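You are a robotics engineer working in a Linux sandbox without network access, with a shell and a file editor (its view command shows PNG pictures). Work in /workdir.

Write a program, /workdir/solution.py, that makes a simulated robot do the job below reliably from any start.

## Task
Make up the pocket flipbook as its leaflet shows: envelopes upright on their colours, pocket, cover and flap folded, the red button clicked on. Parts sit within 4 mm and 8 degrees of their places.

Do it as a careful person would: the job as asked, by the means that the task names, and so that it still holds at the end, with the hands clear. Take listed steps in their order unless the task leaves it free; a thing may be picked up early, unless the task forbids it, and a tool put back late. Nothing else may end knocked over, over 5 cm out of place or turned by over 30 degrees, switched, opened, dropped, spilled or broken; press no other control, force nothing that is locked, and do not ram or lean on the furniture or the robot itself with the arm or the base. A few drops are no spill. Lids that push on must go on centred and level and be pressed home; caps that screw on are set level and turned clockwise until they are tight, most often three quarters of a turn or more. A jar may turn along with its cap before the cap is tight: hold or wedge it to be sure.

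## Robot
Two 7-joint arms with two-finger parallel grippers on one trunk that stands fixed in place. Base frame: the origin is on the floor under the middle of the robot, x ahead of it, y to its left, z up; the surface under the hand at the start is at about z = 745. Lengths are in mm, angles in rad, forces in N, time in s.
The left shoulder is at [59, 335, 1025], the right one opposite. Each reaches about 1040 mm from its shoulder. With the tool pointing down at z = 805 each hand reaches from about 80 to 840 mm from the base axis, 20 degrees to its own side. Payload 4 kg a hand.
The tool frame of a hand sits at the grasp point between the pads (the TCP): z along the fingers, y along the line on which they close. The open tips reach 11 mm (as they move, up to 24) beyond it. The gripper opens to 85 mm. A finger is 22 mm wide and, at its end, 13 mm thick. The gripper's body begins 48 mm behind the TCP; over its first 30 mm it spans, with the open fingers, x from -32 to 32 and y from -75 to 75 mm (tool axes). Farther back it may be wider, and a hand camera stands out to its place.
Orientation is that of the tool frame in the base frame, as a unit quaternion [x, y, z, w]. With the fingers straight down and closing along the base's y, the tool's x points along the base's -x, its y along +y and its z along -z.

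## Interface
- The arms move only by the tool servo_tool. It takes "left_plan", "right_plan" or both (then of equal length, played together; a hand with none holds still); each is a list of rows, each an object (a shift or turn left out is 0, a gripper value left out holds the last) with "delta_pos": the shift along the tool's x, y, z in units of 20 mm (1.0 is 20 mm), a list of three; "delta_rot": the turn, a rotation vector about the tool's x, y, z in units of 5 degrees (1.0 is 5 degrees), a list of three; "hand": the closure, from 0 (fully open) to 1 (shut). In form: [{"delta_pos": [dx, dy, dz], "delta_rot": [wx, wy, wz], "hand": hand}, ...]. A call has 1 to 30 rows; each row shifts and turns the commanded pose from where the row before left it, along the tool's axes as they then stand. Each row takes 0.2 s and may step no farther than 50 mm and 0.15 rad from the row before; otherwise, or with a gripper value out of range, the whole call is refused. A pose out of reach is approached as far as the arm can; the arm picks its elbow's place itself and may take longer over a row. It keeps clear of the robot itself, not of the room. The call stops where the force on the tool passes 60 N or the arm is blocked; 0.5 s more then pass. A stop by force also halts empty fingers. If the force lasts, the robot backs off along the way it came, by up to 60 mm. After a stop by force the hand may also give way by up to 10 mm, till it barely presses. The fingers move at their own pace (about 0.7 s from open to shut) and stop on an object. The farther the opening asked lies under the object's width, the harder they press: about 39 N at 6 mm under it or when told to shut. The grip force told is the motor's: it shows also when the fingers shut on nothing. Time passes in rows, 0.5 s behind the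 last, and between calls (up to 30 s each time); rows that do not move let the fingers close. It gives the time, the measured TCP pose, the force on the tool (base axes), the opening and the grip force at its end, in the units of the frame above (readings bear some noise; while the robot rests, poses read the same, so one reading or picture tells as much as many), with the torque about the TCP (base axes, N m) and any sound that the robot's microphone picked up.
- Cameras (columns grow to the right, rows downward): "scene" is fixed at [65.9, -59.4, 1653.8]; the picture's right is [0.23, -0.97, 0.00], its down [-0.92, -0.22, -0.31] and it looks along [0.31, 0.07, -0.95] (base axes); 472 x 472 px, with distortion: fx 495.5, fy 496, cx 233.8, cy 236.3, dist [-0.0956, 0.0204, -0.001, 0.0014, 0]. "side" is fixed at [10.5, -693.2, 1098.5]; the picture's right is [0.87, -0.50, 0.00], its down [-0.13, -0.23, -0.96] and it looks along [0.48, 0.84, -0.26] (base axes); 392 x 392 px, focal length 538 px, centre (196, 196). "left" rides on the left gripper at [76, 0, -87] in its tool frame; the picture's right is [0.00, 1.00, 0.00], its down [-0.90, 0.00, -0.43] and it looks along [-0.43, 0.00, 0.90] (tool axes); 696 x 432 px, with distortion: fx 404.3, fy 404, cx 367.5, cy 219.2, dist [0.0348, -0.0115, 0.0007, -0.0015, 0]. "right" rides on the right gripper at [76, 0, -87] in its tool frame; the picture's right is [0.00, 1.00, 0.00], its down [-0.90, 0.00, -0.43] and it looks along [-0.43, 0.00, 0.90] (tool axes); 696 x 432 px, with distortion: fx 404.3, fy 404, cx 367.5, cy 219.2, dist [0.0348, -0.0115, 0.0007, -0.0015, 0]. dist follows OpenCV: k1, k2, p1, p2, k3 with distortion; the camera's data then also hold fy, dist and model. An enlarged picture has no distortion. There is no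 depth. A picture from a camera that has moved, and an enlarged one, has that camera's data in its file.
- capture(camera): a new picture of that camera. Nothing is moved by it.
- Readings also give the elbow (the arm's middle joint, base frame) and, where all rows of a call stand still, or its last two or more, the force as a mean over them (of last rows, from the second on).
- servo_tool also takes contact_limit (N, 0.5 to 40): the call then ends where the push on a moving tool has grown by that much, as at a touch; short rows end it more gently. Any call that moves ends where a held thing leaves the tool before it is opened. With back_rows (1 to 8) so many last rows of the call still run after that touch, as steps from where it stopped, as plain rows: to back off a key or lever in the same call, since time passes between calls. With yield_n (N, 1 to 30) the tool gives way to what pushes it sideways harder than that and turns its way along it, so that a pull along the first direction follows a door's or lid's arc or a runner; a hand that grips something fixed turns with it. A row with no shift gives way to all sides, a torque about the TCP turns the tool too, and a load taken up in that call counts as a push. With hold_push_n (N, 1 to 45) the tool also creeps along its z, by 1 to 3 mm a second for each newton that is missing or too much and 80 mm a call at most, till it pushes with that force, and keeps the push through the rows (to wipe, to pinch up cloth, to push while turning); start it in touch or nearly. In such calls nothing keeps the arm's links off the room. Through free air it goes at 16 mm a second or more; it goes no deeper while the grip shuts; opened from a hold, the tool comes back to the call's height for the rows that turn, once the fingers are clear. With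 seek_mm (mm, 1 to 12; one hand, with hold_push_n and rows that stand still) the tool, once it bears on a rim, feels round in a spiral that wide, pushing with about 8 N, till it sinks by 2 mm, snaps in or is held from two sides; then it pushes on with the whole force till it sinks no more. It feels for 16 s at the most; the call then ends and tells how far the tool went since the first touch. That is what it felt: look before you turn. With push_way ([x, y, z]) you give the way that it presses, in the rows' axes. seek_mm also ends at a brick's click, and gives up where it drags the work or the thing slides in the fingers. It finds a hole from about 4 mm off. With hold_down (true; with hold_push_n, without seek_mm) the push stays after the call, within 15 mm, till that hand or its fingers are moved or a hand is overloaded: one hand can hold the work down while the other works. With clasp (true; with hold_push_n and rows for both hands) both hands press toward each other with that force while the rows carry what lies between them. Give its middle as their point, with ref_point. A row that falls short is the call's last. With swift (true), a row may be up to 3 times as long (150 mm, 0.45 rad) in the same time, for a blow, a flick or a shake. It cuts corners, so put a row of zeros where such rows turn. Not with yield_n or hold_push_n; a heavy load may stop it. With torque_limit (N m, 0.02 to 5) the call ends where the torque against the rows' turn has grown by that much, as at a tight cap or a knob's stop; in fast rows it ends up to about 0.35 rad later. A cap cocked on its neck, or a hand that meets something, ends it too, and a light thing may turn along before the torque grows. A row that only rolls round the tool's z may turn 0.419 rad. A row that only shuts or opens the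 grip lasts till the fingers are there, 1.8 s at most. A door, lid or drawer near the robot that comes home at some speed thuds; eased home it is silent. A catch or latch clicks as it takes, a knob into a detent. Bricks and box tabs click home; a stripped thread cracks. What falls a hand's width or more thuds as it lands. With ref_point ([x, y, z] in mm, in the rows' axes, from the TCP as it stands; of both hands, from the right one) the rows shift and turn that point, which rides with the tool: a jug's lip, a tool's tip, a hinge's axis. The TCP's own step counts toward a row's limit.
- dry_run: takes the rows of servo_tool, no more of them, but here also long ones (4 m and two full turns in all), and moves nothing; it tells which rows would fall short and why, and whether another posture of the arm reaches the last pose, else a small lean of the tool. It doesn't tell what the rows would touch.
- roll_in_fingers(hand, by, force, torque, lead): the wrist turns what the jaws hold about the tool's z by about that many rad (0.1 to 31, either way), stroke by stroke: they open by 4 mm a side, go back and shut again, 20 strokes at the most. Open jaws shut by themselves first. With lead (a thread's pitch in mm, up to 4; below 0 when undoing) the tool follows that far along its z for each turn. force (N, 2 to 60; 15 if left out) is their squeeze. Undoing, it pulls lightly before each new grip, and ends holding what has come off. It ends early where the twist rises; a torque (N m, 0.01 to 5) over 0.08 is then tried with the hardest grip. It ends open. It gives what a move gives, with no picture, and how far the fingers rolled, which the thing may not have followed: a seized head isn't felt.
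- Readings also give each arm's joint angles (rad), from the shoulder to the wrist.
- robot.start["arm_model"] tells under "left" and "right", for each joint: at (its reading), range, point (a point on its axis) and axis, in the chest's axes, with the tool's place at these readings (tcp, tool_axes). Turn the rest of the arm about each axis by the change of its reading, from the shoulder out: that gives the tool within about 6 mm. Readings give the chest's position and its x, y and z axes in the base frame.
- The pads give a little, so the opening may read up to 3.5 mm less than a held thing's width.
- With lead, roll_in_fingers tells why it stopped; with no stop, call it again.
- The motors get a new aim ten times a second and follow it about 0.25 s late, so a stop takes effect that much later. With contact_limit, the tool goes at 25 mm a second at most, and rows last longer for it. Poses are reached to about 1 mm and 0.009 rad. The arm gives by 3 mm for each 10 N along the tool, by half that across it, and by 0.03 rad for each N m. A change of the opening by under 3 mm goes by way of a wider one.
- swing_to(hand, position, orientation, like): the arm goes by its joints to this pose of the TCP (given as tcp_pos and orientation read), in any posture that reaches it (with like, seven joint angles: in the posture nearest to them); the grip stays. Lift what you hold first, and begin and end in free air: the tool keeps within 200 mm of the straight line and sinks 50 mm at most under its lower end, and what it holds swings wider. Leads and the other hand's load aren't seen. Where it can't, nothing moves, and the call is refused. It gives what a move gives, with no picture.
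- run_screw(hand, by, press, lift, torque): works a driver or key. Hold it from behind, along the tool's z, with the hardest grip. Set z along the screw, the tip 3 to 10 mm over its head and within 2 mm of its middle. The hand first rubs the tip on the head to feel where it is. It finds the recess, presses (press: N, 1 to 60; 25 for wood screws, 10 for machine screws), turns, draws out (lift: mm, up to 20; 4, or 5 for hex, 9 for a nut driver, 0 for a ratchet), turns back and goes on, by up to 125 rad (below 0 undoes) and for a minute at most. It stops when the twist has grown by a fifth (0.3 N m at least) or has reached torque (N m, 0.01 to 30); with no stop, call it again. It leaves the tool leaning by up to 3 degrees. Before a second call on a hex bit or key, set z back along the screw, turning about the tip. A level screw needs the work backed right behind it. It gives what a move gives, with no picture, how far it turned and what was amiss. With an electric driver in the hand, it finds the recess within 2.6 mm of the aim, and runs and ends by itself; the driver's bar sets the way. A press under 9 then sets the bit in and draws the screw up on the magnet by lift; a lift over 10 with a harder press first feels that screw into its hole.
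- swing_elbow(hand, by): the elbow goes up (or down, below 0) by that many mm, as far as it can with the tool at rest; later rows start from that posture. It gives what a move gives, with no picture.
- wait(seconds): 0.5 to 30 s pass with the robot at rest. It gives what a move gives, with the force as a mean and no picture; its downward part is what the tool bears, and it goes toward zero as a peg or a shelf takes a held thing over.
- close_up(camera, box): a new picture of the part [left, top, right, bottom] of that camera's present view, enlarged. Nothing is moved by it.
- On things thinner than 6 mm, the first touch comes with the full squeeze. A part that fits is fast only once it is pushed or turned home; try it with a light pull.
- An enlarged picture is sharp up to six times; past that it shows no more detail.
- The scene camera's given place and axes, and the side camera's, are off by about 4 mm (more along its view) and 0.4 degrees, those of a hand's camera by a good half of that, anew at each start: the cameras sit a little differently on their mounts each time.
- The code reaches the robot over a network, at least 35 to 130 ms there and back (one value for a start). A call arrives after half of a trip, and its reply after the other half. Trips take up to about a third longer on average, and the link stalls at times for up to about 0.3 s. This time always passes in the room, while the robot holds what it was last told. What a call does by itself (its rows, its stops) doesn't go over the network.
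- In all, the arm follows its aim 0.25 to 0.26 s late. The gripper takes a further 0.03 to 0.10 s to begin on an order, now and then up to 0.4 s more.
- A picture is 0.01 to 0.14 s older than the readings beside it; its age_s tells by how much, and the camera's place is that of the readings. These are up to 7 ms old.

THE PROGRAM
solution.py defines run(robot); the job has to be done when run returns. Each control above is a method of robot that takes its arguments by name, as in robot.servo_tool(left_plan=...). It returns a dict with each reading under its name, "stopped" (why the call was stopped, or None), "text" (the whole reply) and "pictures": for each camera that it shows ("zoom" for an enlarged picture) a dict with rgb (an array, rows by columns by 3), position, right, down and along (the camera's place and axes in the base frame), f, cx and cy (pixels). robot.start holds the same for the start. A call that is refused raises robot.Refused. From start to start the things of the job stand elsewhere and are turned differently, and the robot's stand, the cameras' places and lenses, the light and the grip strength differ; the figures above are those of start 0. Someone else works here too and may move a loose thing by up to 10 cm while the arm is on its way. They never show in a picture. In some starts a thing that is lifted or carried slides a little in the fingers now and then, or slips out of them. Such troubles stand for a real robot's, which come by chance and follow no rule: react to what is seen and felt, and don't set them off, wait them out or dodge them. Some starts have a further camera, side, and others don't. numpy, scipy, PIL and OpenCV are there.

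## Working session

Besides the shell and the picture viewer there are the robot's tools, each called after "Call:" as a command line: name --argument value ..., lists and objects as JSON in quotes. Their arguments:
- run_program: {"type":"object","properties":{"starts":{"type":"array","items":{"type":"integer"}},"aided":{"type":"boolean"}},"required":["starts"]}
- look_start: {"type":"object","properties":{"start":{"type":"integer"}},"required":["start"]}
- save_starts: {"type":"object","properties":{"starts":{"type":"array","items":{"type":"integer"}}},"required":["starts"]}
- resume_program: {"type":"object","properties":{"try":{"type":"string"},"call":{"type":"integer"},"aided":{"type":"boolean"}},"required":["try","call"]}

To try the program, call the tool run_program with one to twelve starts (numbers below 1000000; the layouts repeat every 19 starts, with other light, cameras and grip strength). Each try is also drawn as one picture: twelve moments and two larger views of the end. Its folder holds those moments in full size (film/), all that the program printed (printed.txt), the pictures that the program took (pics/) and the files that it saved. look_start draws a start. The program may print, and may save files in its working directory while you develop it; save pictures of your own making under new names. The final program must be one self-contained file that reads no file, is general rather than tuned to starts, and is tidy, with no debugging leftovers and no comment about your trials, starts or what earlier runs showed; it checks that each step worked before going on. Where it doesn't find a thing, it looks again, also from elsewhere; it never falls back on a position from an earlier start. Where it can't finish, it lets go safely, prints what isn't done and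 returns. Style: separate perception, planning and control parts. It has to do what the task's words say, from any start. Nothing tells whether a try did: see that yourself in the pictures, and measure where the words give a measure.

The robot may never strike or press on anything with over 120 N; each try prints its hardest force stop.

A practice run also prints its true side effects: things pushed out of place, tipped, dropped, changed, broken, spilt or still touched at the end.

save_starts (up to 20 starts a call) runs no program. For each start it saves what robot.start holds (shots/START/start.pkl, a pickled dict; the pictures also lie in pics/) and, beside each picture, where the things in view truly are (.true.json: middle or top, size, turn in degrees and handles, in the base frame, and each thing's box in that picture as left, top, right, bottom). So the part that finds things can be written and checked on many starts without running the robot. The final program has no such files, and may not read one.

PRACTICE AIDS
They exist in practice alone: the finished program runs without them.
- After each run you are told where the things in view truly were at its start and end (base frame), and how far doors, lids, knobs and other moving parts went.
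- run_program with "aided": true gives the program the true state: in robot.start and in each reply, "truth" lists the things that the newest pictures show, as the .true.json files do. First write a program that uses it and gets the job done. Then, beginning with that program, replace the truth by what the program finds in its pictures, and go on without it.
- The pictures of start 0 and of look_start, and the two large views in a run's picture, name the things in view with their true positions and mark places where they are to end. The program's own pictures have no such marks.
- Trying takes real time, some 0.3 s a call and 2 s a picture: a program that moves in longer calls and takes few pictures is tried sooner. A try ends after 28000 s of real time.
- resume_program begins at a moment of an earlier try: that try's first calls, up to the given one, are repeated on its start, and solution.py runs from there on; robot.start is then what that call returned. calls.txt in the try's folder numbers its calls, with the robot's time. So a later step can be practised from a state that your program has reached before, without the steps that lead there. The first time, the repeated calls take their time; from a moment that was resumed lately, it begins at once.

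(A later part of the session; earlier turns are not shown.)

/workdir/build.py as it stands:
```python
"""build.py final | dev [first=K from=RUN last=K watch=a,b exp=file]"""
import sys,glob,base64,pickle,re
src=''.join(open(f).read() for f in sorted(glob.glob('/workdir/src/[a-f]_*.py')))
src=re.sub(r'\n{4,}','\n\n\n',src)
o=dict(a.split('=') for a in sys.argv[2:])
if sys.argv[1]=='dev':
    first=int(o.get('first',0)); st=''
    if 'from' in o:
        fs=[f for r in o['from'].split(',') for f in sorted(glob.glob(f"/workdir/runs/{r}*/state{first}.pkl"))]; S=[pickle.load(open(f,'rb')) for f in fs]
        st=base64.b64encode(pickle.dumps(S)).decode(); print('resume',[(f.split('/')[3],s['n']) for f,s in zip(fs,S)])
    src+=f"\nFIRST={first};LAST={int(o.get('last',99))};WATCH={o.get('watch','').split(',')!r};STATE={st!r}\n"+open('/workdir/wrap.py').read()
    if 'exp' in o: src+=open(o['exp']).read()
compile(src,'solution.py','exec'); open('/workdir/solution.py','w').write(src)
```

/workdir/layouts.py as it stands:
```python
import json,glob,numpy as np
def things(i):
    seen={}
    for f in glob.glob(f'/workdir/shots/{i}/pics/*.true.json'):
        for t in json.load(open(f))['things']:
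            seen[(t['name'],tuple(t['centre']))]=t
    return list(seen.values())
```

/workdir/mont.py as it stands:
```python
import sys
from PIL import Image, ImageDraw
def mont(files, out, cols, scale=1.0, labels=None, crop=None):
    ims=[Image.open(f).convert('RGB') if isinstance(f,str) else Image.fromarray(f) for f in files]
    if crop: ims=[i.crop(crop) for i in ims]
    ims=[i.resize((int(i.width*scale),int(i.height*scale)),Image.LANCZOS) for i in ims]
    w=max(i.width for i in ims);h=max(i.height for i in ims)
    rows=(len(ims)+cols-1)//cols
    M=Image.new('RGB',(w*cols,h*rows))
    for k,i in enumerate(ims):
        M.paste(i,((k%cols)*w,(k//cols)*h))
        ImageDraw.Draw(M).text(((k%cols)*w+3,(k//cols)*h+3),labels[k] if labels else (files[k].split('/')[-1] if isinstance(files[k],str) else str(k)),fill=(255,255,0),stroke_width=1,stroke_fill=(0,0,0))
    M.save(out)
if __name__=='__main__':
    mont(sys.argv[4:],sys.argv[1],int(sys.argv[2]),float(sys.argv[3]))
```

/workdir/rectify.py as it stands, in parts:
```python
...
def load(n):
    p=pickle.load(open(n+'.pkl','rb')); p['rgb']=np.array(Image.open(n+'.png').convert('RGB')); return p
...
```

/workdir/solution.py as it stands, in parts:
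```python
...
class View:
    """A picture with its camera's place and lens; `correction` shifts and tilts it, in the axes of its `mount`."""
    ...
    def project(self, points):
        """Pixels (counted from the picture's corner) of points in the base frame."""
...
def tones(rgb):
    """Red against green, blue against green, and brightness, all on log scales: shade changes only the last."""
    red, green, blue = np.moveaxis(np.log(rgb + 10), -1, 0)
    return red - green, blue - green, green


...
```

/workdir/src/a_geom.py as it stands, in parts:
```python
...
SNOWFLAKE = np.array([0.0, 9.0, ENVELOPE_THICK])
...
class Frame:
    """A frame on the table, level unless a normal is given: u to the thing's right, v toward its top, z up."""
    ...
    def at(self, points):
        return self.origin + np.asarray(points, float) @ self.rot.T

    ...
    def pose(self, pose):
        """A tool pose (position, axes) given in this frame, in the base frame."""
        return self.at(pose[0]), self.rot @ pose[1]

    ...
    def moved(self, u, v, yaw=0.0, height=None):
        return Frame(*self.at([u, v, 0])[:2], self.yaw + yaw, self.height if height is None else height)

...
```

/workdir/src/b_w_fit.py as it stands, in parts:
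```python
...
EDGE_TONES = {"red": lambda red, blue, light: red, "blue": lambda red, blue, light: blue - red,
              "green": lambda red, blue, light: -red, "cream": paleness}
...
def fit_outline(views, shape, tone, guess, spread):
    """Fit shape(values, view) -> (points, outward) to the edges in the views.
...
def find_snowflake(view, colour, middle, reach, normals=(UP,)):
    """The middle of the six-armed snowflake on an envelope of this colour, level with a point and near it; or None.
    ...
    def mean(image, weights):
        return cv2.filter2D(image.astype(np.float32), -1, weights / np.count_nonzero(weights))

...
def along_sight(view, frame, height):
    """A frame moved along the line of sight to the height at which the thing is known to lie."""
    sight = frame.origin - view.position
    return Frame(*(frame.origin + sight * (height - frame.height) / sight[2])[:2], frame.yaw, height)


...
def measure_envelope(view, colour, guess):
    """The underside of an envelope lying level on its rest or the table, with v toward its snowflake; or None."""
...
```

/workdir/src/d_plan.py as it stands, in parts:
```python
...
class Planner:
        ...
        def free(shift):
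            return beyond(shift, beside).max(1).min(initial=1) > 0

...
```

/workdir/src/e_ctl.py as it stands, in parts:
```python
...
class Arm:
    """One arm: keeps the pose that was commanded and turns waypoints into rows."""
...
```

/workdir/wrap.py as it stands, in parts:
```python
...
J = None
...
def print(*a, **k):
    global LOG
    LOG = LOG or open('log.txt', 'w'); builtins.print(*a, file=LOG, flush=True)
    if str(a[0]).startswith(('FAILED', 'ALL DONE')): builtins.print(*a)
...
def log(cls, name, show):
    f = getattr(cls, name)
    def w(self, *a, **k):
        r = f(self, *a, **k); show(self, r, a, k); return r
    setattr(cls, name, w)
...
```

View /workdir/view/m.png

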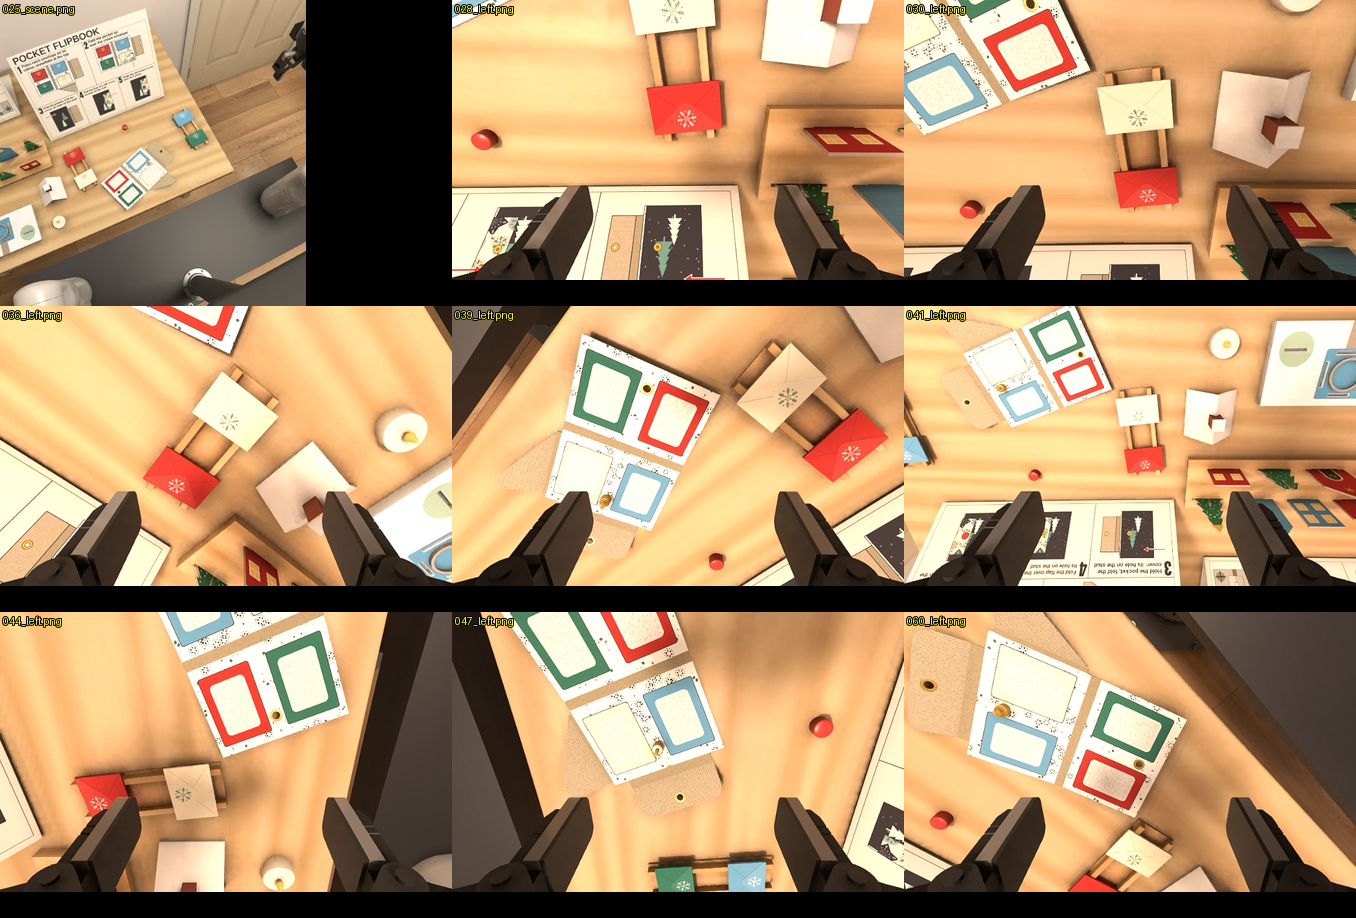

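```bash
cd /workdir && cat ov.py | head -50; cat > /tmp/t.py <<'E'
exec(open('ov.py').read())
import json
from PIL import Image
def P(f):
    d=json.load(open(f+'.json')); d['rgb']=np.array(Image.open(f+'.png').convert('RGB')); return View(d,np.eye(3),np.zeros(5))
for n in ('030','036','039','044'):
    v=P(f'runs/098_start209/pics/{n}_left'); g=Frame(365,186,-83)
    values,share=fit_outline([v],envelope_shape,EDGE_TONES['cream'],[365,186,-83,10],[20,20,10,10])
    print(n,values,share,measure_envelope(v,'cream',g))
    fr=along_sight(v,Frame(*values),13)
    for c in (fr,fr.moved(0,0,180)): print('  ',find_snowflake(v,'cream',c.at(SNOWFLAKE),3))
    for p in ([0,-10,3],[20,10,3],[60,0,-13]):
        px=v.project(fr.at(p)).astype(int); c=v.rgb[px[1]-2:px[1]+3,px[0]-2:px[0]+3].mean((0,1)); print('  ',c,np.round(tones(c),2).tolist())
E
python /tmp/t.py
```

```text
exec(open('/workdir/dev.py').read())
def truth_book(v):
    t=[t for t in v.truth if t['name']=='scored flipbook']; return Frame(*t[0]['centre'][:2],t[0]['yaw']) if t else None
def draw(v,pts,col,im=None):
    im=v.rgb.astype(np.uint8).copy() if im is None else im
    for p in v.project(np.atleast_2d(pts)): cv2.circle(im,(int(p[0]*16-8),int(p[1]*16-8)),14,col,-1,cv2.LINE_AA,4)
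    return im
def state(run,k):
    S=pickle.load(open(glob.glob(f'/workdir/runs/{run}*/state{k}.pkl')[0],'rb')); fr=lambda t:t and Frame(*t); bl=lambda B:[(fr(b[0]),*b[1:]) for b in B]
    r=Room(); r.leaflet,r.rests,r.kit,r.table=fr(S['leaflet']),bl(S['rests']),bl(S['kit']),S['table']
    M={h:Kinematics(S['start']['arm_model'][h],np.array(S['start']['chest position'])) for h in HANDS}
    return S,Planner(M,r),fr(S['book']),{k:fr(v) for k,v in S['things'].items()},{h:np.array(S['rd'][h+'_joint angles']) for h in HANDS}
030 [365.34 181.86 -83.41  11.69] 1.0 None
   None
   None
   [254.88 247.16 194.68] [0.029999999329447746, -0.23000000417232513, 5.550000190734863]
   [254.44 249.52 198.6 ] [0.019999999552965164, -0.2199999988079071, 5.559999942779541]
   [242.6  175.6  110.72] [0.3100000023841858, -0.4300000071525574, 5.21999979019165]
036 [367.11 183.69 -83.44  11.74] 1.0 None
   None
   None
   [254.68 254.8  225.72] [-0.0, -0.11999999731779099, 5.579999923706055]
   [254.6  254.36 227.8 ] [0.0, -0.10999999940395355, 5.579999923706055]
   [254.6  206.4  133.16] [0.20000000298023224, -0.4099999964237213, 5.380000114440918]
039 [363.17 182.44 -83.5   11.32] 1.0 <__main__.Frame object at 0x7f4a4d51c5d0>
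   [370.93 183.34 761.  ]
   None
   [251.48 203.52 154.16] [0.20000000298023224, -0.25999999046325684, 5.360000133514404]
   [253.   226.84 173.6 ] [0.10000000149011612, -0.25, 5.46999979019165]
   [254.64 197.72 124.56] [0.23999999463558197, -0.4300000071525574, 5.340000152587891]
044 [368.07 186.48 -83.43  10.97] 1.0 <__main__.Frame object at 0x7f4a4d51c950>
   [376.59 186.15 761.  ]
   None
   [229.76 185.2  139.2 ] [0.20999999344348907, -0.27000001072883606, 5.269999980926514]
   [238.4  192.64 145.96] [0.20000000298023224, -0.25999999046325684, 5.309999942779541]
   [226.84 163.08 101.88] [0.3100000023841858, -0.4399999976158142, 5.150000095367432]
```

```bash
cd /workdir && cat dev.py; cat > /tmp/t.py <<'E'
import glob,numpy as np,re
from PIL import Image
seen={}
for d in sorted(glob.glob('runs/0[5-9]*_start*')):
    s=int(d.split('start')[1])
    for cam in ('left','right','scene'):
        fs=sorted(f for f in glob.glob(f'{d}/pics/*_{cam}.png') if not f.endswith(f'000_{cam}.png'))
        if not fs or (s,cam) in seen: continue
        im=np.array(Image.open(fs[0]).convert('RGB')).reshape(-1,3).astype(float); L=np.log(im+10); r,b=L[:,0]-L[:,1],L[:,2]-L[:,1]
        m=(r>0.03)&(r<0.45)&(b<-0.2)&(b>-0.7)&(im[:,1]>110)
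        seen[s,cam]=(np.median(r[m]),np.median(b[m]),np.median(im[m,1]),(im[m,0]>252).mean())
for cam in ('left','right','scene'):
    K=[k for k in seen if k[1]==cam]; A=np.array([seen[k] for k in K]); print(cam,len(A)); print(np.round(np.percentile(A,[0,2,10,50,90,98,100],axis=0).T,2)); print(np.round(seen[209,cam],2))
    for j in range(3): o=np.argsort(A[:,j]); print([K[i][0] for i in o[:4]],[K[i][0] for i in o[-4:]])
E
python /tmp/t.py
```

```text
import glob,pickle,json,os,time
from PIL import Image
exec(''.join(open(f).read() for f in sorted(glob.glob('/workdir/src/[a-f]_*.py'))))
np.set_printoptions(precision=2,suppress=True,linewidth=170)
from layouts import things
from mont import mont
def load(n):
    p=pickle.load(open(n+'.pkl','rb')); p['rgb']=np.array(Image.open(n+'.png').convert('RGB')); return p
SHOTS=sorted(int(os.path.basename(d)) for d in glob.glob('/workdir/shots/*'))
def shot(i,cam): return pickle.load(open(f'/workdir/shots/{i}/start.pkl','rb'))['pictures'][cam]
LAYT={}
def layout(i):
    i%=19
    if i in LAYT: return LAYT[i]
    T={}
    for k in SHOTS:
        if k%19==i:
            for t in things(k): T[t['name'],tuple(np.round(np.array(t['centre'])/4))]=t
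    for f in glob.glob('/workdir/runs/*/out_*.pkl')+glob.glob('/workdir/runs/*/scene.pkl'):
        if int(f.split('start')[1].split('/')[0])%19==i:
            for t in pickle.load(open(f,'rb'))['truth'] or []: T[t['name'],tuple(np.round(np.array(t['centre'])/4))]=t
    T=list(T.values()); fr=lambda t,h=0:Frame(*t['centre'][:2],t['yaw'],h); o={}
    o['book']=fr([t for t in T if t['name']=='scored flipbook'][0])
    env=sorted([t for t in T if 'hook' in t['name']],key=lambda t:-t['centre'][1])
    env=[t for k,t in enumerate(env) if all(np.linalg.norm(np.array(t['centre'])-e['centre'])>10 for e in env[:k])]
    for pair,names in((env[:2],('cream','red')),(env[2:],('green','blue'))):
        for t,n in zip(sorted(pair,key=lambda t:t['centre'][0]),names): o[n]=fr(t,13)
    o['button']=fr([t for t in T if 'button' in t['name']][0])
    l=[t for t in T if t['name']=='pocket flipbook leaflet']; o['leaflet']=fr(l[0]).moved(0,-96.5) if l else None
    o['all']=T; LAYT[i]=o; return o
CAM=np.array([[0,1,0],[-.902,0,-.431],[-.431,0,.902]]).T
def V_(f,corr=np.zeros(3),w=None):
    p=load(f); v=View(p,p.get('mount',np.eye(3)),np.r_[p.get('corr',corr),0,0,0][:5]); v.truth=p.get('truth')
    if 'hands' in p:
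        for pose,wd in p['hands']: v.hide(skin(pose,wd),4)
    elif w is not None:
        R=v.axes@CAM.T; v.hide(skin((p['position']-R@[76,0,-87],R),w),4)
    return v
def fm(F): return f'({F.origin[0]:.1f},{F.origin[1]:.1f},{F.yaw:.1f})'
left 128
[[ 1.0000e-01  1.1000e-01  1.4000e-01  1.8000e-01  2.2000e-01  2.3000e-01
   2.6000e-01]
 [-4.1000e-01 -4.1000e-01 -4.0000e-01 -3.5000e-01 -3.0000e-01 -2.7000e-01
  -2.5000e-01]
 [ 1.1800e+02  1.2400e+02  1.3270e+02  1.4700e+02  1.7130e+02  1.9368e+02
   2.1200e+02]
 [ 0.0000e+00  0.0000e+00  0.0000e+00  0.0000e+00  1.0000e-02  1.4000e-01
   6.8000e-01]]
[ 1.90e-01 -3.90e-01  2.08e+02  6.80e-01]
[194, 192, 80, 92] [67, 79, 87, 184]
[104, 134, 70, 161] [193, 196, 192, 92]
[135, 81, 111, 166] [69, 158, 209, 63]
right 128
[[ 8.0000e-02  1.2000e-01  1.4000e-01  1.8000e-01  2.2000e-01  2.5000e-01
   2.6000e-01]
 [-4.4000e-01 -4.2000e-01 -3.9000e-01 -3.5000e-01 -3.1000e-01 -2.9000e-01
  -2.5000e-01]
 [ 1.1500e+02  1.2000e+02  1.2570e+02  1.4300e+02  1.6100e+02  1.8446e+02
   2.1200e+02]
 [ 0.0000e+00  0.0000e+00  0.0000e+00  0.0000e+00  1.0000e-02  7.0000e-02
   4.5000e-01]]
[  0.21  -0.34 156.     0.  ]
[176, 198, 210, 76] [131, 187, 117, 104]
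[104, 89, 145, 190] [173, 192, 72, 171]
[139, 168, 85, 95] [179, 138, 196, 189]
scene 128
[[ 4.000e-02  1.300e-01  1.500e-01  1.800e-01  2.200e-01  2.500e-01
   2.700e-01]
 [-4.200e-01 -4.000e-01 -3.800e-01 -3.300e-01 -2.900e-01 -2.700e-01
  -2.600e-01]
 [ 1.240e+02  1.270e+02  1.310e+02  1.430e+02  1.543e+02  1.610e+02
   1.700e+02]
 [ 0.000e+00  0.000e+00  0.000e+00  0.000e+00  0.000e+00  3.000e-02
   9.000e-02]]
[  0.21  -0.33 160.     0.  ]
[98, 185, 97, 171] [87, 88, 156, 91]
[63, 70, 77, 156] [198, 171, 92, 192]
[135, 139, 90, 111] [198, 171, 161, 194]
```

```bash
cd /workdir && P=runs/098_start204; sed -n 235,262p $P/calls.txt | tr '\n' ';'; ls $P/film $P; python mont.py view/m.png 3 0.65 $P/pics/284_left.png $P/pics/293_left.png $P/pics/295_left.png $P/pics/298_left.png $(ls $P/film/*.png | tail -4); for n in 293 295 298; do cut -c1-160 $P/pics/${n}_left.json; echo; done
```

```text
235 462.1 s servo_tool;236 462.2 s capture;237 462.2 s close_up;238 463.7 s servo_tool;239 473.4 s swing_to;240 474.7 s servo_tool;241 475.5 s servo_tool;242 476.3 s servo_tool;243 482.5 s servo_tool;244 484.2 s servo_tool;245 485.8 s servo_tool;246 488.2 s servo_tool;247 489.5 s servo_tool;248 489.6 s capture;249 490.8 s servo_tool;250 492.1 s servo_tool;251 493.4 s servo_tool;252 494.6 s servo_tool;253 496.1 s swing_to;254 507.0 s swing_to;255 508.8 s swing_to;256 508.9 s capture;257 510.1 s servo_tool;258 510.1 s capture;259 511.2 s servo_tool;260 512.4 s swing_to;261 512.5 s capture;262 518.5 s swing_to;runs/098_start204:
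calls.txt
film
film.png
pics
printed.txt
solution.py

runs/098_start204/film:
00_0s.png
01_20s.png
02_57s.png
03_77s.png
04_110s.png
05_161s.png
06_192s.png
07_239s.png
08_301s.png
09_383s.png
10_452s.png
11_552s.png
{"position": [269.6, 178.3, 904.5], "right": [0.9671, -0.2542, 0.0005], "down": [-0.1874, -0.712, 0.6767], "along": [-0.1716, -0.6546, -0.7362], "f": 404.3, "cx

{"position": [265.8, 163.7, 854.1], "right": [0.9664, -0.2571, -0.0007], "down": [-0.1891, -0.7131, 0.6751], "along": [-0.1741, -0.6523, -0.7377], "f": 404.3, "

{"position": [269.1, 177.8, 904.9], "right": [0.9664, -0.2572, 0.0011], "down": [-0.1901, -0.7117, 0.6763], "along": [-0.1732, -0.6538, -0.7366], "f": 404.3, "c
```

View /workdir/view/m.png

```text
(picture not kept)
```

```bash
cd /workdir && cat src/c_kin.py; cat mock.py
```

```text
# ======================================================================== planning

def tool(roll=0.0, lean=0.0, toward=0.0):
    """Tool axes. Roll 0 closes along u with the camera toward -v; the wrist leans toward an azimuth."""
    return turn(heading(toward + 90), lean) @ turn(UP, 90 + roll) @ np.diag([-1.0, 1.0, -1.0])


def tip_reach(width):
    """How far the fingertips stand out beyond the TCP at this opening."""
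    return float(np.interp(width, [0, 20, 43, 60, 73, 85], [24, 24, 22.1, 19, 15.3, 10.8]))


def tips_at(point, axes, width=0.0):
    """The pose that has the middle between the fingertips at a point."""
    return np.asarray(point, float) - axes[:, 2] * tip_reach(width), axes


def lowest_tip(axes):
    """From the TCP to the lowest spot of the shut fingertips."""
    corners = np.array([[x, y, tip_reach(0)] for x in (-8, 8) for y in (-PAD, PAD)]) @ axes.T
    return corners[corners[:, 2] < corners[:, 2].min() + 0.3].mean(0)


def pressing(point, axes):
    """The pose in which the shut fingers bear on a point from above."""
    return np.asarray(point, float) - lowest_tip(axes), axes


def raised(pose, by):
    return pose[0] + by * UP, pose[1]


def backed(pose, by):
    """A pose drawn back along the fingers."""
    return pose[0] - by * pose[1][:, 2], pose[1]




class Kinematics:
    """One arm's joints: exact forward model, and postures from its ideal shoulder-elbow-wrist form."""

    def __init__(self, model, chest):
        self.at = np.array(model["at"])
        self.range = np.array(model["range"])
        self.points = np.array(model["point"]) + chest
        self.axes = np.array(model["axis"])
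        self.axes /= np.linalg.norm(self.axes, axis=1)[:, None]
        self.tcp = np.array(model["tcp"]) + chest
        self.rot = Rotation.from_matrix(np.array(model["tool_axes"]).T).as_matrix()
        tcp, self.rot_zero, points, axes = self.forward(np.zeros(7))
        self.signs = np.sign([axes[i][1 if i % 2 else 2] for i in range(7)])
        self.shoulder = np.array([points[0][0], points[0][1], points[1][2]])
        self.upper, self.fore, self.hand = np.diff([points[1][2], points[3][2], points[5][2], tcp[2]])
        self.outward = np.sign(self.shoulder[1])

    def forward(self, joints):
        rot, shift, points, axes = np.eye(3), np.zeros(3), [], []
        turns = Rotation.from_rotvec(self.axes * (joints - self.at)[:, None]).as_matrix()
        for axis, point, step in zip(self.axes, self.points, turns):
            points.append(rot @ point + shift)
            axes.append(rot @ axis)
            shift = shift + rot @ (point - step @ point)
            rot = rot @ step
        return rot @ self.tcp + shift, rot @ self.rot, np.array(points), np.array(axes)

    def posture(self, pos, rot, swivel):
        """Joint angles with the elbow swung outward from the top by `swivel` degrees, or None."""
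        wrist = pos - self.hand * rot[:, 2]
        span = np.linalg.norm(wrist - self.shoulder)
        bend = (span ** 2 - self.upper ** 2 - self.fore ** 2) / (2 * self.upper * self.fore)
        if abs(bend) >= 1:
            return None
        line = (wrist - self.shoulder) / span
        top = UP - line * line[2]
        top /= np.linalg.norm(top)
        angle = np.radians(swivel)
        out = np.cos(angle) * top + np.sin(angle) * self.outward * cross(top, line)
        along = (span ** 2 + self.upper ** 2 - self.fore ** 2) / (2 * span)
        elbow = self.shoulder + along * line + np.sqrt(self.upper ** 2 - along ** 2) * out
        upper, fore = (elbow - self.shoulder) / self.upper, (wrist - elbow) / self.fore
        hinge = cross(upper, fore)
        hinge /= np.linalg.norm(hinge)
        first = zyz(np.column_stack([cross(hinge, upper), hinge, upper]))
        last = zyz(np.array([cross(hinge, fore), hinge, fore]) @ rot @ self.rot_zero.T)
        return np.array([*first, np.arccos(bend), *last]) * self.signs

    def refined(self, joints, pose):
        """The posture near `joints` that reaches the pose with the exact model."""
        for _ in range(3):
            tcp, rot, points, axes = self.forward(joints)
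            rates = np.vstack([np.cross(axes, tcp - points).T, self.hand * axes.T])
            error = np.r_[pose[0] - tcp, self.hand * Rotation.from_matrix(pose[1] @ rot.T).as_rotvec()]
            joints = joints + np.linalg.lstsq(rates, error, rcond=0.01)[0]
        return joints

    def reaching(self, pose, swivel):
        """The exact posture for a pose and a swivel, or None."""
        joints = self.posture(*pose, swivel)
        return None if joints is None else self.refined(joints, pose)

    def ease(self, joints):
        """The least distance (rad) of a posture from a joint's stop or from a singular joint."""
        if joints is None:
            return -1.0
        room = np.minimum(joints - self.range[:, 0], self.range[:, 1] - joints)
        room[3] = min(3 * (self.range[3, 1] - joints[3]), joints[3] - 0.2)
        return float(min(room.min(), abs(joints[1]) - 0.05, abs(joints[5]) - 0.1))

    def ease_along(self, poses, swivel):
        """The least ease of poses that follow each other, below 0 if a joint would have to pass its stop."""
        postures = [self.posture(*pose, swivel) for pose in poses]
        ease = min(map(self.ease, postures))
        return -0.5 if ease > -0.5 and np.ptp(postures, axis=0).max() > np.pi else ease

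    def best_swivel(self, poses, swivels=range(-20, 81, 10)):
        """The elbow's swivel that suits all these poses best, and their least ease with it."""
        eases = {swivel: self.ease_along(poses, swivel) for swivel in swivels}
        best = max(eases, key=lambda swivel: min(eases[swivel], 0.6) - 0.002 * abs(swivel - 30))
        return best, eases[best]

    def strain(self, poses):
        """A cost, in the units of mm of clearance, that grows as the poses come near the arm's limits."""
        return 100 * max(0.0, 0.3 - self.best_swivel(poses, (-20, 10, 40, 70))[1])

    def forearm(self, joints):
        """Points on the skin of the forearm."""
        _, _, points, axes = self.forward(joints)
        ring = 55 * CIRCLE[::4, :2] @ np.array([axes[3], cross(axes[3], axes[4])])
        return (np.linspace(points[3], points[5], 10)[:, None] + ring).reshape(-1, 3)

    def body(self, joints, width):
        return np.vstack([skin(self.forward(joints)[:2], width), self.forearm(joints)])


def zyz(m):
    return np.arctan2(m[1, 2], m[0, 2]), np.arccos(np.clip(m[2, 2], -1, 1)), np.arctan2(m[2, 1], -m[2, 0])
"""kinematic dry run of the whole job: mock.py seed layouts..."""
exec(open('t11.py').read().split("if __name__")[0])
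import sys
from multiprocessing import Pool
class Rob:
    class Refused(Exception): pass
    def __init__(r,start): r.start=start
def setq(a,q):
    p,R=a.model.forward(q)[:2]; n=a.name
    a.readings.update({n+'_tcp_pos':p,n+'_orientation':Rotation.from_matrix(R).as_quat(),n+'_joint angles':q})
def moveto(a,pose):
    q=a.joints; p0,R0=a.pos,a.rot; sp=Rotation.from_matrix(R0.T@pose[1]).as_rotvec(); n=int(max(np.linalg.norm(pose[0]-p0)/25,np.linalg.norm(sp)/.15))+1
    for k in range(1,n+1): q=a.model.refined(q,(p0+(pose[0]-p0)*k/n,R0@Rotation.from_rotvec(sp*k/n).as_matrix()))
    setq(a,q); a.aim,a.aim_rot=pose
    e=min((q-a.model.range[:,0]).min(),(a.model.range[:,1]-q).min())
    if e<-0.05: W.append(f'{STEP[:9]}:{a.name[0]} limit j{np.argmin(np.minimum(q-a.model.range[:,0],a.model.range[:,1]-q))+1} {e:.2f}')
def follow(a,way,width=None,**k):
    for p in way: moveto(a,p)
    if width is not None: a.grip(width)
    return False
Arm.follow=follow
Arm.settle=lambda a,pose,**k: moveto(a,pose)
Arm.grip=lambda a,w: a.readings.update({a.name+'_gripper_width':max(w,4)})
Arm.touch=lambda a,by,*r,**k: (moveto(a,(a.aim+by*0.4,a.aim_rot)),setattr(a,'clicked',True),True)[2]
Arm.press=lambda a,f,way=None,along=(),turned=0,**k: len(along) and moveto(a,(a.aim+along[-1],turn(UP,turned)@a.aim_rot))
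Arm.holds=lambda a,w: True
def swing(a,pose,q): setq(a,q); a.aim,a.aim_rot=pose; N[0]+=1; return True
Arm.swing=swing
class FV:
    free=np.ones(1)
    def hide(s,*a): pass
Eyes.view=lambda *a,**k: FV()
Finder.see=Finder.see_book=Finder.still_there=lambda *a: True
Job.envelope_offset=lambda *a:0; Job.land=lambda s,a,f,w,*r:(a.follow(w),True)[1]; Arm.level=lambda a:None; Job.square_gusset=lambda s:None
find_snowflake=lambda *a:None; find_pin=lambda v,n,r:n; measure_button=lambda v,g,**k:g
shows_book_shut=shows_pocket_folded=lambda *a:True
def one(arg):
    global W,N,STEP
    seed,i=arg; rng=np.random.default_rng(seed*100+i); W=[];N=[0]; STEP='survey'
    l,r=room(i); J=Job(Rob(pickle.load(open(f'shots/{i}/start.pkl','rb')))); F=J.finder
    F.book=l['book']; F.things={n:l[n] for n in LABELS}; J.room.leaflet=r.leaflet.moved(*rng.normal(0,2*(seed>0),2)); t=time.time()
    if seed>0:
        while True:
            b=Frame(*(l['button'].origin+rng.uniform(30,100)*heading(rng.uniform(0,360)))[:2],0)
            if r.gap(b.at([[0,0,3]]),open_book_blocks(l['book'])+envelope_blocks([l[c] for c in COLOURS])+r.kit)>14 and r.overhang(b.origin)<30: break
        F.things['button']=b
    b0=F.things['button']
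    try:
        for a in J.body.arms.values(): J.body.park(a)
        for a in J.body.arms.values():
            for p in calibration_poses(a.model.outward,0): J.body.travel(a,[F.book.pose(p)],FULL_OPEN)
            J.body.park(a)
        for n in LABELS: F.find(n)
        J.room.furnish(F.book,[F.things[c] for c in COLOURS],F.things['button'])
        for STEP,f in J.steps()[1:]: f()
        o='ok'
    except Failed as e: o=f'FAILED {STEP}: {e}'
    return f"{seed}/{i} {o} swings {N[0]} btn {np.round(l['book'].local(b0.origin)[:2])}->{np.round(F.book.local(F.things['button'].origin)[:2])} {time.time()-t:.0f}s {sorted(set(W))[-4:]}"
cv2.setNumThreads(1)
with Pool(2) as P:
    for o in P.imap(one,[(int(sys.argv[1]),int(i)) for i in sys.argv[2:] or range(19)]): print(o,flush=True)
```

```bash
cd /workdir && cat > exp_rec.py <<'E'

# record top-level perception calls
REC=[0,0]
def pack(x):
    if isinstance(x,View): return ('View',{**x.__dict__,'rgb':x.rgb.astype(np.uint8),'free':x.free.astype(np.uint8)})
    if isinstance(x,Frame): return ('Frame',dict(x.__dict__))
    if isinstance(x,(list,tuple)): return ('L',[pack(y) for y in x])
    return ('x',x)
def rec(n):
    f=globals()[n]
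    def w(*a,**k):
        REC[1]+=1
        try: r=f(*a,**k)
        finally: REC[1]-=1
        if not REC[1]:
            REC[0]+=1; pickle.dump((n,pack(a),k,pack(r)),open(f'rec{REC[0]:03d}.pk','wb'))
        return r
    globals()[n]=w
for n in 'spot_book spot_leaflet spot measure_book measure_camera measure_envelope measure_fallen measure_button find_snowflake find_pin shows_pocket_folded shows_book_shut'.split(): rec(n)
_sw=Arm.swing
def sw(a,pose,q):
    q0=a.joints
    try: r=_sw(a,pose,q)
    except a.robot.Refused as e:
        if J.finder.shut: print('   REFUSED',a.name,pose[0],np.round(q0,2).tolist(),np.round(q,2).tolist(),str(e)[:400])
        raise
    if J.finder.shut: print('   swing',a.name,r,pose[0],np.round(q,2).tolist(),np.round(a.joints,2).tolist())
    return r
Arm.swing=sw
log(Planner,'button_grip',lambda s,r,a,k: J.finder.shut and print(' button_grip',r))
E
python build.py dev exp=exp_rec.py
```

```text
(no output)
```

Call:
run_program --starts '[204,200,206]' --aided true

```text
start 204: the program ran to its end; ended at 602 s after 310 calls; force stops 0; side effects: none; picture: runs/099_start204/film.png
truly, at the start (base frame, mm): scored flipbook middle [382.0, -55.0, 755.0], turned -86.0 degrees; hook-backed envelope middle [420.0, 162.0, 759.0], turned -96.0 degrees; hook-backed envelope middle [269.0, -161.0, 759.0], turned -114.0 degrees; hook-backed envelope middle [347.0, -196.0, 759.0], turned -114.0 degrees; hook-backed envelope middle [335.0, 170.0, 759.0], turned -96.0 degrees; closure button middle [237.0, 56.0, 751.0], turned -135.0 degrees; tall fir half middle [531.0, 310.0, 797.0], turned -90.0 degrees; window wall middle [469.0, 330.0, 780.0], turned -90.0 degrees; gable wall middle [531.0, 394.0, 806.0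], turned -90.0 degrees; snowy roof middle [372.0, 298.0, 775.0], turned -90.0 degrees; envelope rest middle [377.0, 166.0, 751.0], turned -6.0 degrees; scored flipbook closure flap middle [387.0, -125.0, 752.0], turned to 22.0 degrees (shut 90.0, open 0.0); short fir half middle [469.0, 414.0, 785.0], turned -90.0 degrees; pocket flipbook leaflet middle [661.0, -1.0, 878.0], turned -102.0 degrees; envelope rest middle [308.0, -179.0, 751.0], turned -24.0 degrees; scored flipbook wing middle [386.0, -103.0, 746.0], turned to -0.0 degrees (shut 90.0, open 0.0)
truly, at the end (base frame, mm): scored flipbook middle [382.0, -51.0, 755.0], turned -86.0 degrees; hook-backed envelope middle [411.0, -46.0, 753.0], turned 94.0 degrees; hook-backed envelope middle [352.0, -52.0, 753.0], turned 94.0 degrees; hook-backed envelope middle [413.0, -49.0, 748.0], turned -86.0 degrees; hook-backed envelope middle [350.0, -51.0, 748.0], turned -86.0 degrees; closure button middle [383.0, -70.0, 764.0], turned 139.0 degrees; short fir half middle [469.0, 414.0, 785.0], turned -90.0 degrees; door wall middle [469.0, 498.0, 796.0], turned -90.0 degrees; snowy roof middle [372.0, 298.0, 775.0], turned -90.0 degrees; village base middle [300.0, 530.0, 754.0], turned -90.0 degrees; window wall middle [469.0, 330.0, 780.0], turned -90.0 degrees; battery tea light middle [270.0, 305.0, 763.0], turned -90.0 degrees; gable wall middle [531.0, 394.0, 806.0], turned -90.0 degrees; window wall middle [469.0, 582.0, 790.0], turned -90.0 degrees; window wall middle [531.0, 478.0, 790.0], turned -90.0 degrees; tall fir half middle [531.0, 310.0, 797.0], turned -90.0 degrees
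truly, parts that move: scored flipbook closure flap turns from 90 (shut) to 0 (open) degrees: 22 at the start, -0.3 to 94.7 on the way, 92.7 at the end; scored flipbook wing turns from 90 (shut) to 0 (open) degrees: -0 at the start, -1.9 to 106.3 on the way, 86.3 at the end; scored flipbook spine turns from 90 (shut) to 0 (open) degrees: -0 at the start, -3.2 to 99.9 on the way, 89.8 at the end; scored flipbook cover turns from 90 (shut) to 0 (open) degrees: 6.9 at the start, 2.8 to 94.3 on the way, 89.9 at the end; scored flipbook gusset turns from 90 (shut) to 0 (open) degrees: -0 at the start, -0 to 87 on the way, 82.6 at the end; scored flipbook pocket turns from 90 (shut) to 0 (open) degrees: 20 at the start, 19.1 to 98.7 on the way, 96.1 at the end
ALL DONE 310 602.2

start 200: the program ran to its end; ended at 561 s after 278 calls; force stops 0; side effects: none; picture: runs/099_start200/film.png
truly, at the start (base frame, mm): scored flipbook middle [428.0, 43.0, 755.0], turned -67.0 degrees; hook-backed envelope middle [527.0, 235.0, 759.0], turned -103.0 degrees; hook-backed envelope middle [409.0, -123.0, 759.0], turned -86.0 degrees; hook-backed envelope middle [495.0, -117.0, 759.0], turned -86.0 degrees; hook-backed envelope middle [443.0, 255.0, 759.0], turned -103.0 degrees; closure button middle [338.0, -78.0, 751.0], turned -162.0 degrees; window wall middle [569.0, 380.0, 780.0], turned -90.0 degrees; snowy roof middle [472.0, 348.0, 775.0], turned -90.0 degrees; tall fir half middle [631.0, 360.0, 797.0], turned -90.0 degrees; gable wall middle [631.0, 444.0, 806.0], turned -90.0 degrees; short fir half middle [569.0, 464.0, 785.0], turned -90.0 degrees; envelope rest middle [485.0, 245.0, 751.0], turned -13.0 degrees; battery tea light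 middle [370.0, 355.0, 763.0], turned -90.0 degrees; door wall middle [569.0, 548.0, 796.0], turned -90.0 degrees; window wall middle [631.0, 528.0, 790.0], turned -90.0 degrees; envelope rest middle [452.0, -120.0, 751.0], turned 4.0 degrees
truly, at the end (base frame, mm): scored flipbook middle [450.0, 20.0, 755.0], turned -59.0 degrees; hook-backed envelope middle [428.0, 115.0, 751.0], turned -58.0 degrees; hook-backed envelope middle [376.0, 84.0, 751.0], turned -59.0 degrees; hook-backed envelope middle [476.0, 36.0, 748.0], turned -59.0 degrees; hook-backed envelope middle [424.0, 4.0, 748.0], turned -59.0 degrees; closure button middle [475.0, 155.0, 751.0], turned -163.0 degrees; battery tea light middle [370.0, 355.0, 763.0], turned -90.0 degrees; snowy roof middle [472.0, 348.0, 775.0], turned -90.0 degrees; village base middle [400.0, 580.0, 754.0], turned -90.0 degrees; short fir half middle [569.0, 464.0, 785.0], turned -90.0 degrees; window wall middle [569.0, 380.0, 780.0], turned -90.0 degrees; door wall middle [569.0, 548.0, 796.0], turned -90.0 degrees; envelope rest middle [485.0, 245.0, 751.0], turned -13.0 degrees; gable wall middle [631.0, 444.0, 806.0], turned -90.0 degrees; window wall middle [569.0, 632.0, 790.0], turned -90.0 degrees; tall fir half middle [631.0, 360.0, 797.0], turned -90.0 degrees
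truly, parts that move: scored flipbook closure flap turns from 90 (shut) to 0 (open) degrees: 22 at the start, 22 to 22 on the way, 22 at the end; scored flipbook wing turns from 90 (shut) to 0 (open) degrees: -0 at the start, -0 to 0.6 on the way, 0.6 at the end; scored flipbook pocket turns from 90 (shut) to 0 (open) degrees: 20 at the start, 11.8 to 96.2 on the way, 49.4 at the end; scored flipbook spine turns from 90 (shut) to 0 (open) degrees: -0 at the start, -3.2 to 0.6 on the way, -0.3 at the end; scored flipbook cover turns from 90 (shut) to 0 (open) degrees: 6.9 at the start, 2.8 to 6.9 on the way, 5 at the end; scored flipbook gusset turns from 90 (shut) to 0 (open) degrees: -0 at the start, -0 to 137.4 on the way, 79.8 at the end
FAILED the pocket the pocket did not fold over

start 206: the program ran to its end; ended at 570 s after 301 calls; force stops 0; side effects: none; picture: runs/099_start206/film.png
truly, at the start (base frame, mm): scored flipbook middle [429.0, -41.0, 755.0], turned -100.0 degrees; hook-backed envelope middle [398.0, 151.0, 759.0], turned -88.0 degrees; hook-backed envelope middle [331.0, -211.0, 759.0], turned -110.0 degrees; hook-backed envelope middle [412.0, -240.0, 759.0], turned -110.0 degrees; hook-backed envelope middle [312.0, 148.0, 759.0], turned -88.0 degrees; closure button middle [368.0, -125.0, 751.0], turned 73.0 degrees; pocket flipbook leaflet middle [629.0, -63.0, 878.0], turned -86.0 degrees; envelope rest middle [372.0, -226.0, 751.0], turned -20.0 degrees; scored flipbook closure flap middle [417.0, -110.0, 752.0], turned to 22.0 degrees (shut 90.0, open 0.0); snowy roof middle [422.0, 248.0, 775.0], turned -90.0 degrees; scored flipbook wing middle [420.0, -89.0, 746.0], turned to -0.0 degrees (shut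 90.0, open 0.0); window wall middle [519.0, 280.0, 780.0], turned -90.0 degrees; envelope rest middle [355.0, 150.0, 751.0], turned 2.0 degrees; tall fir half middle [581.0, 260.0, 797.0], turned -90.0 degrees; scored flipbook cover middle [444.0, 51.0, 751.0], turned to 6.9 degrees (shut 90.0, open 0.0); battery tea light middle [320.0, 255.0, 763.0], turned -90.0 degrees
truly, at the end (base frame, mm): scored flipbook middle [426.0, -45.0, 755.0], turned -99.0 degrees; hook-backed envelope middle [457.0, -49.0, 753.0], turned 80.0 degrees; hook-backed envelope middle [396.0, -39.0, 753.0], turned 80.0 degrees; hook-backed envelope middle [457.0, -50.0, 748.0], turned -100.0 degrees; hook-backed envelope middle [396.0, -41.0, 748.0], turned -99.0 degrees; closure button middle [423.0, -64.0, 764.0], turned 4.0 degrees; village base middle [350.0, 480.0, 754.0], turned -90.0 degrees; door wall middle [519.0, 448.0, 796.0], turned -90.0 degrees; short fir half middle [519.0, 364.0, 785.0], turned -90.0 degrees; window wall middle [519.0, 532.0, 790.0], turned -90.0 degrees; battery tea light middle [320.0, 255.0, 763.0], turned -90.0 degrees; snowy roof middle [422.0, 248.0, 775.0], turned -90.0 degrees; window wall middle [519.0, 280.0, 780.0], turned -90.0 degrees; window wall middle [581.0, 428.0, 790.0], turned -90.0 degrees; envelope rest middle [372.0, -226.0, 751.0], turned -20.0 degrees; gable wall middle [581.0, 344.0, 806.0], turned -90.0 degrees
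truly, parts that move: scored flipbook closure flap turns from 90 (shut) to 0 (open) degrees: 22 at the start, -0 to 94.6 on the way, 92.4 at the end; scored flipbook wing turns from 90 (shut) to 0 (open) degrees: -0 at the start, -1.9 to 103.7 on the way, 86.6 at the end; scored flipbook cover turns from 90 (shut) to 0 (open) degrees: 6.9 at the start, 2.9 to 99.5 on the way, 86.5 at the end; scored flipbook spine turns from 90 (shut) to 0 (open) degrees: -0 at the start, -3.2 to 99.8 on the way, 93.1 at the end; scored flipbook gusset turns from 90 (shut) to 0 (open) degrees: -0 at the start, -0 to 88.5 on the way, 82.5 at the end; scored flipbook pocket turns from 90 (shut) to 0 (open) degrees: 20 at the start, 16.7 to 98 on the way, 96.2 at the end
ALL DONE 301 569.9
```

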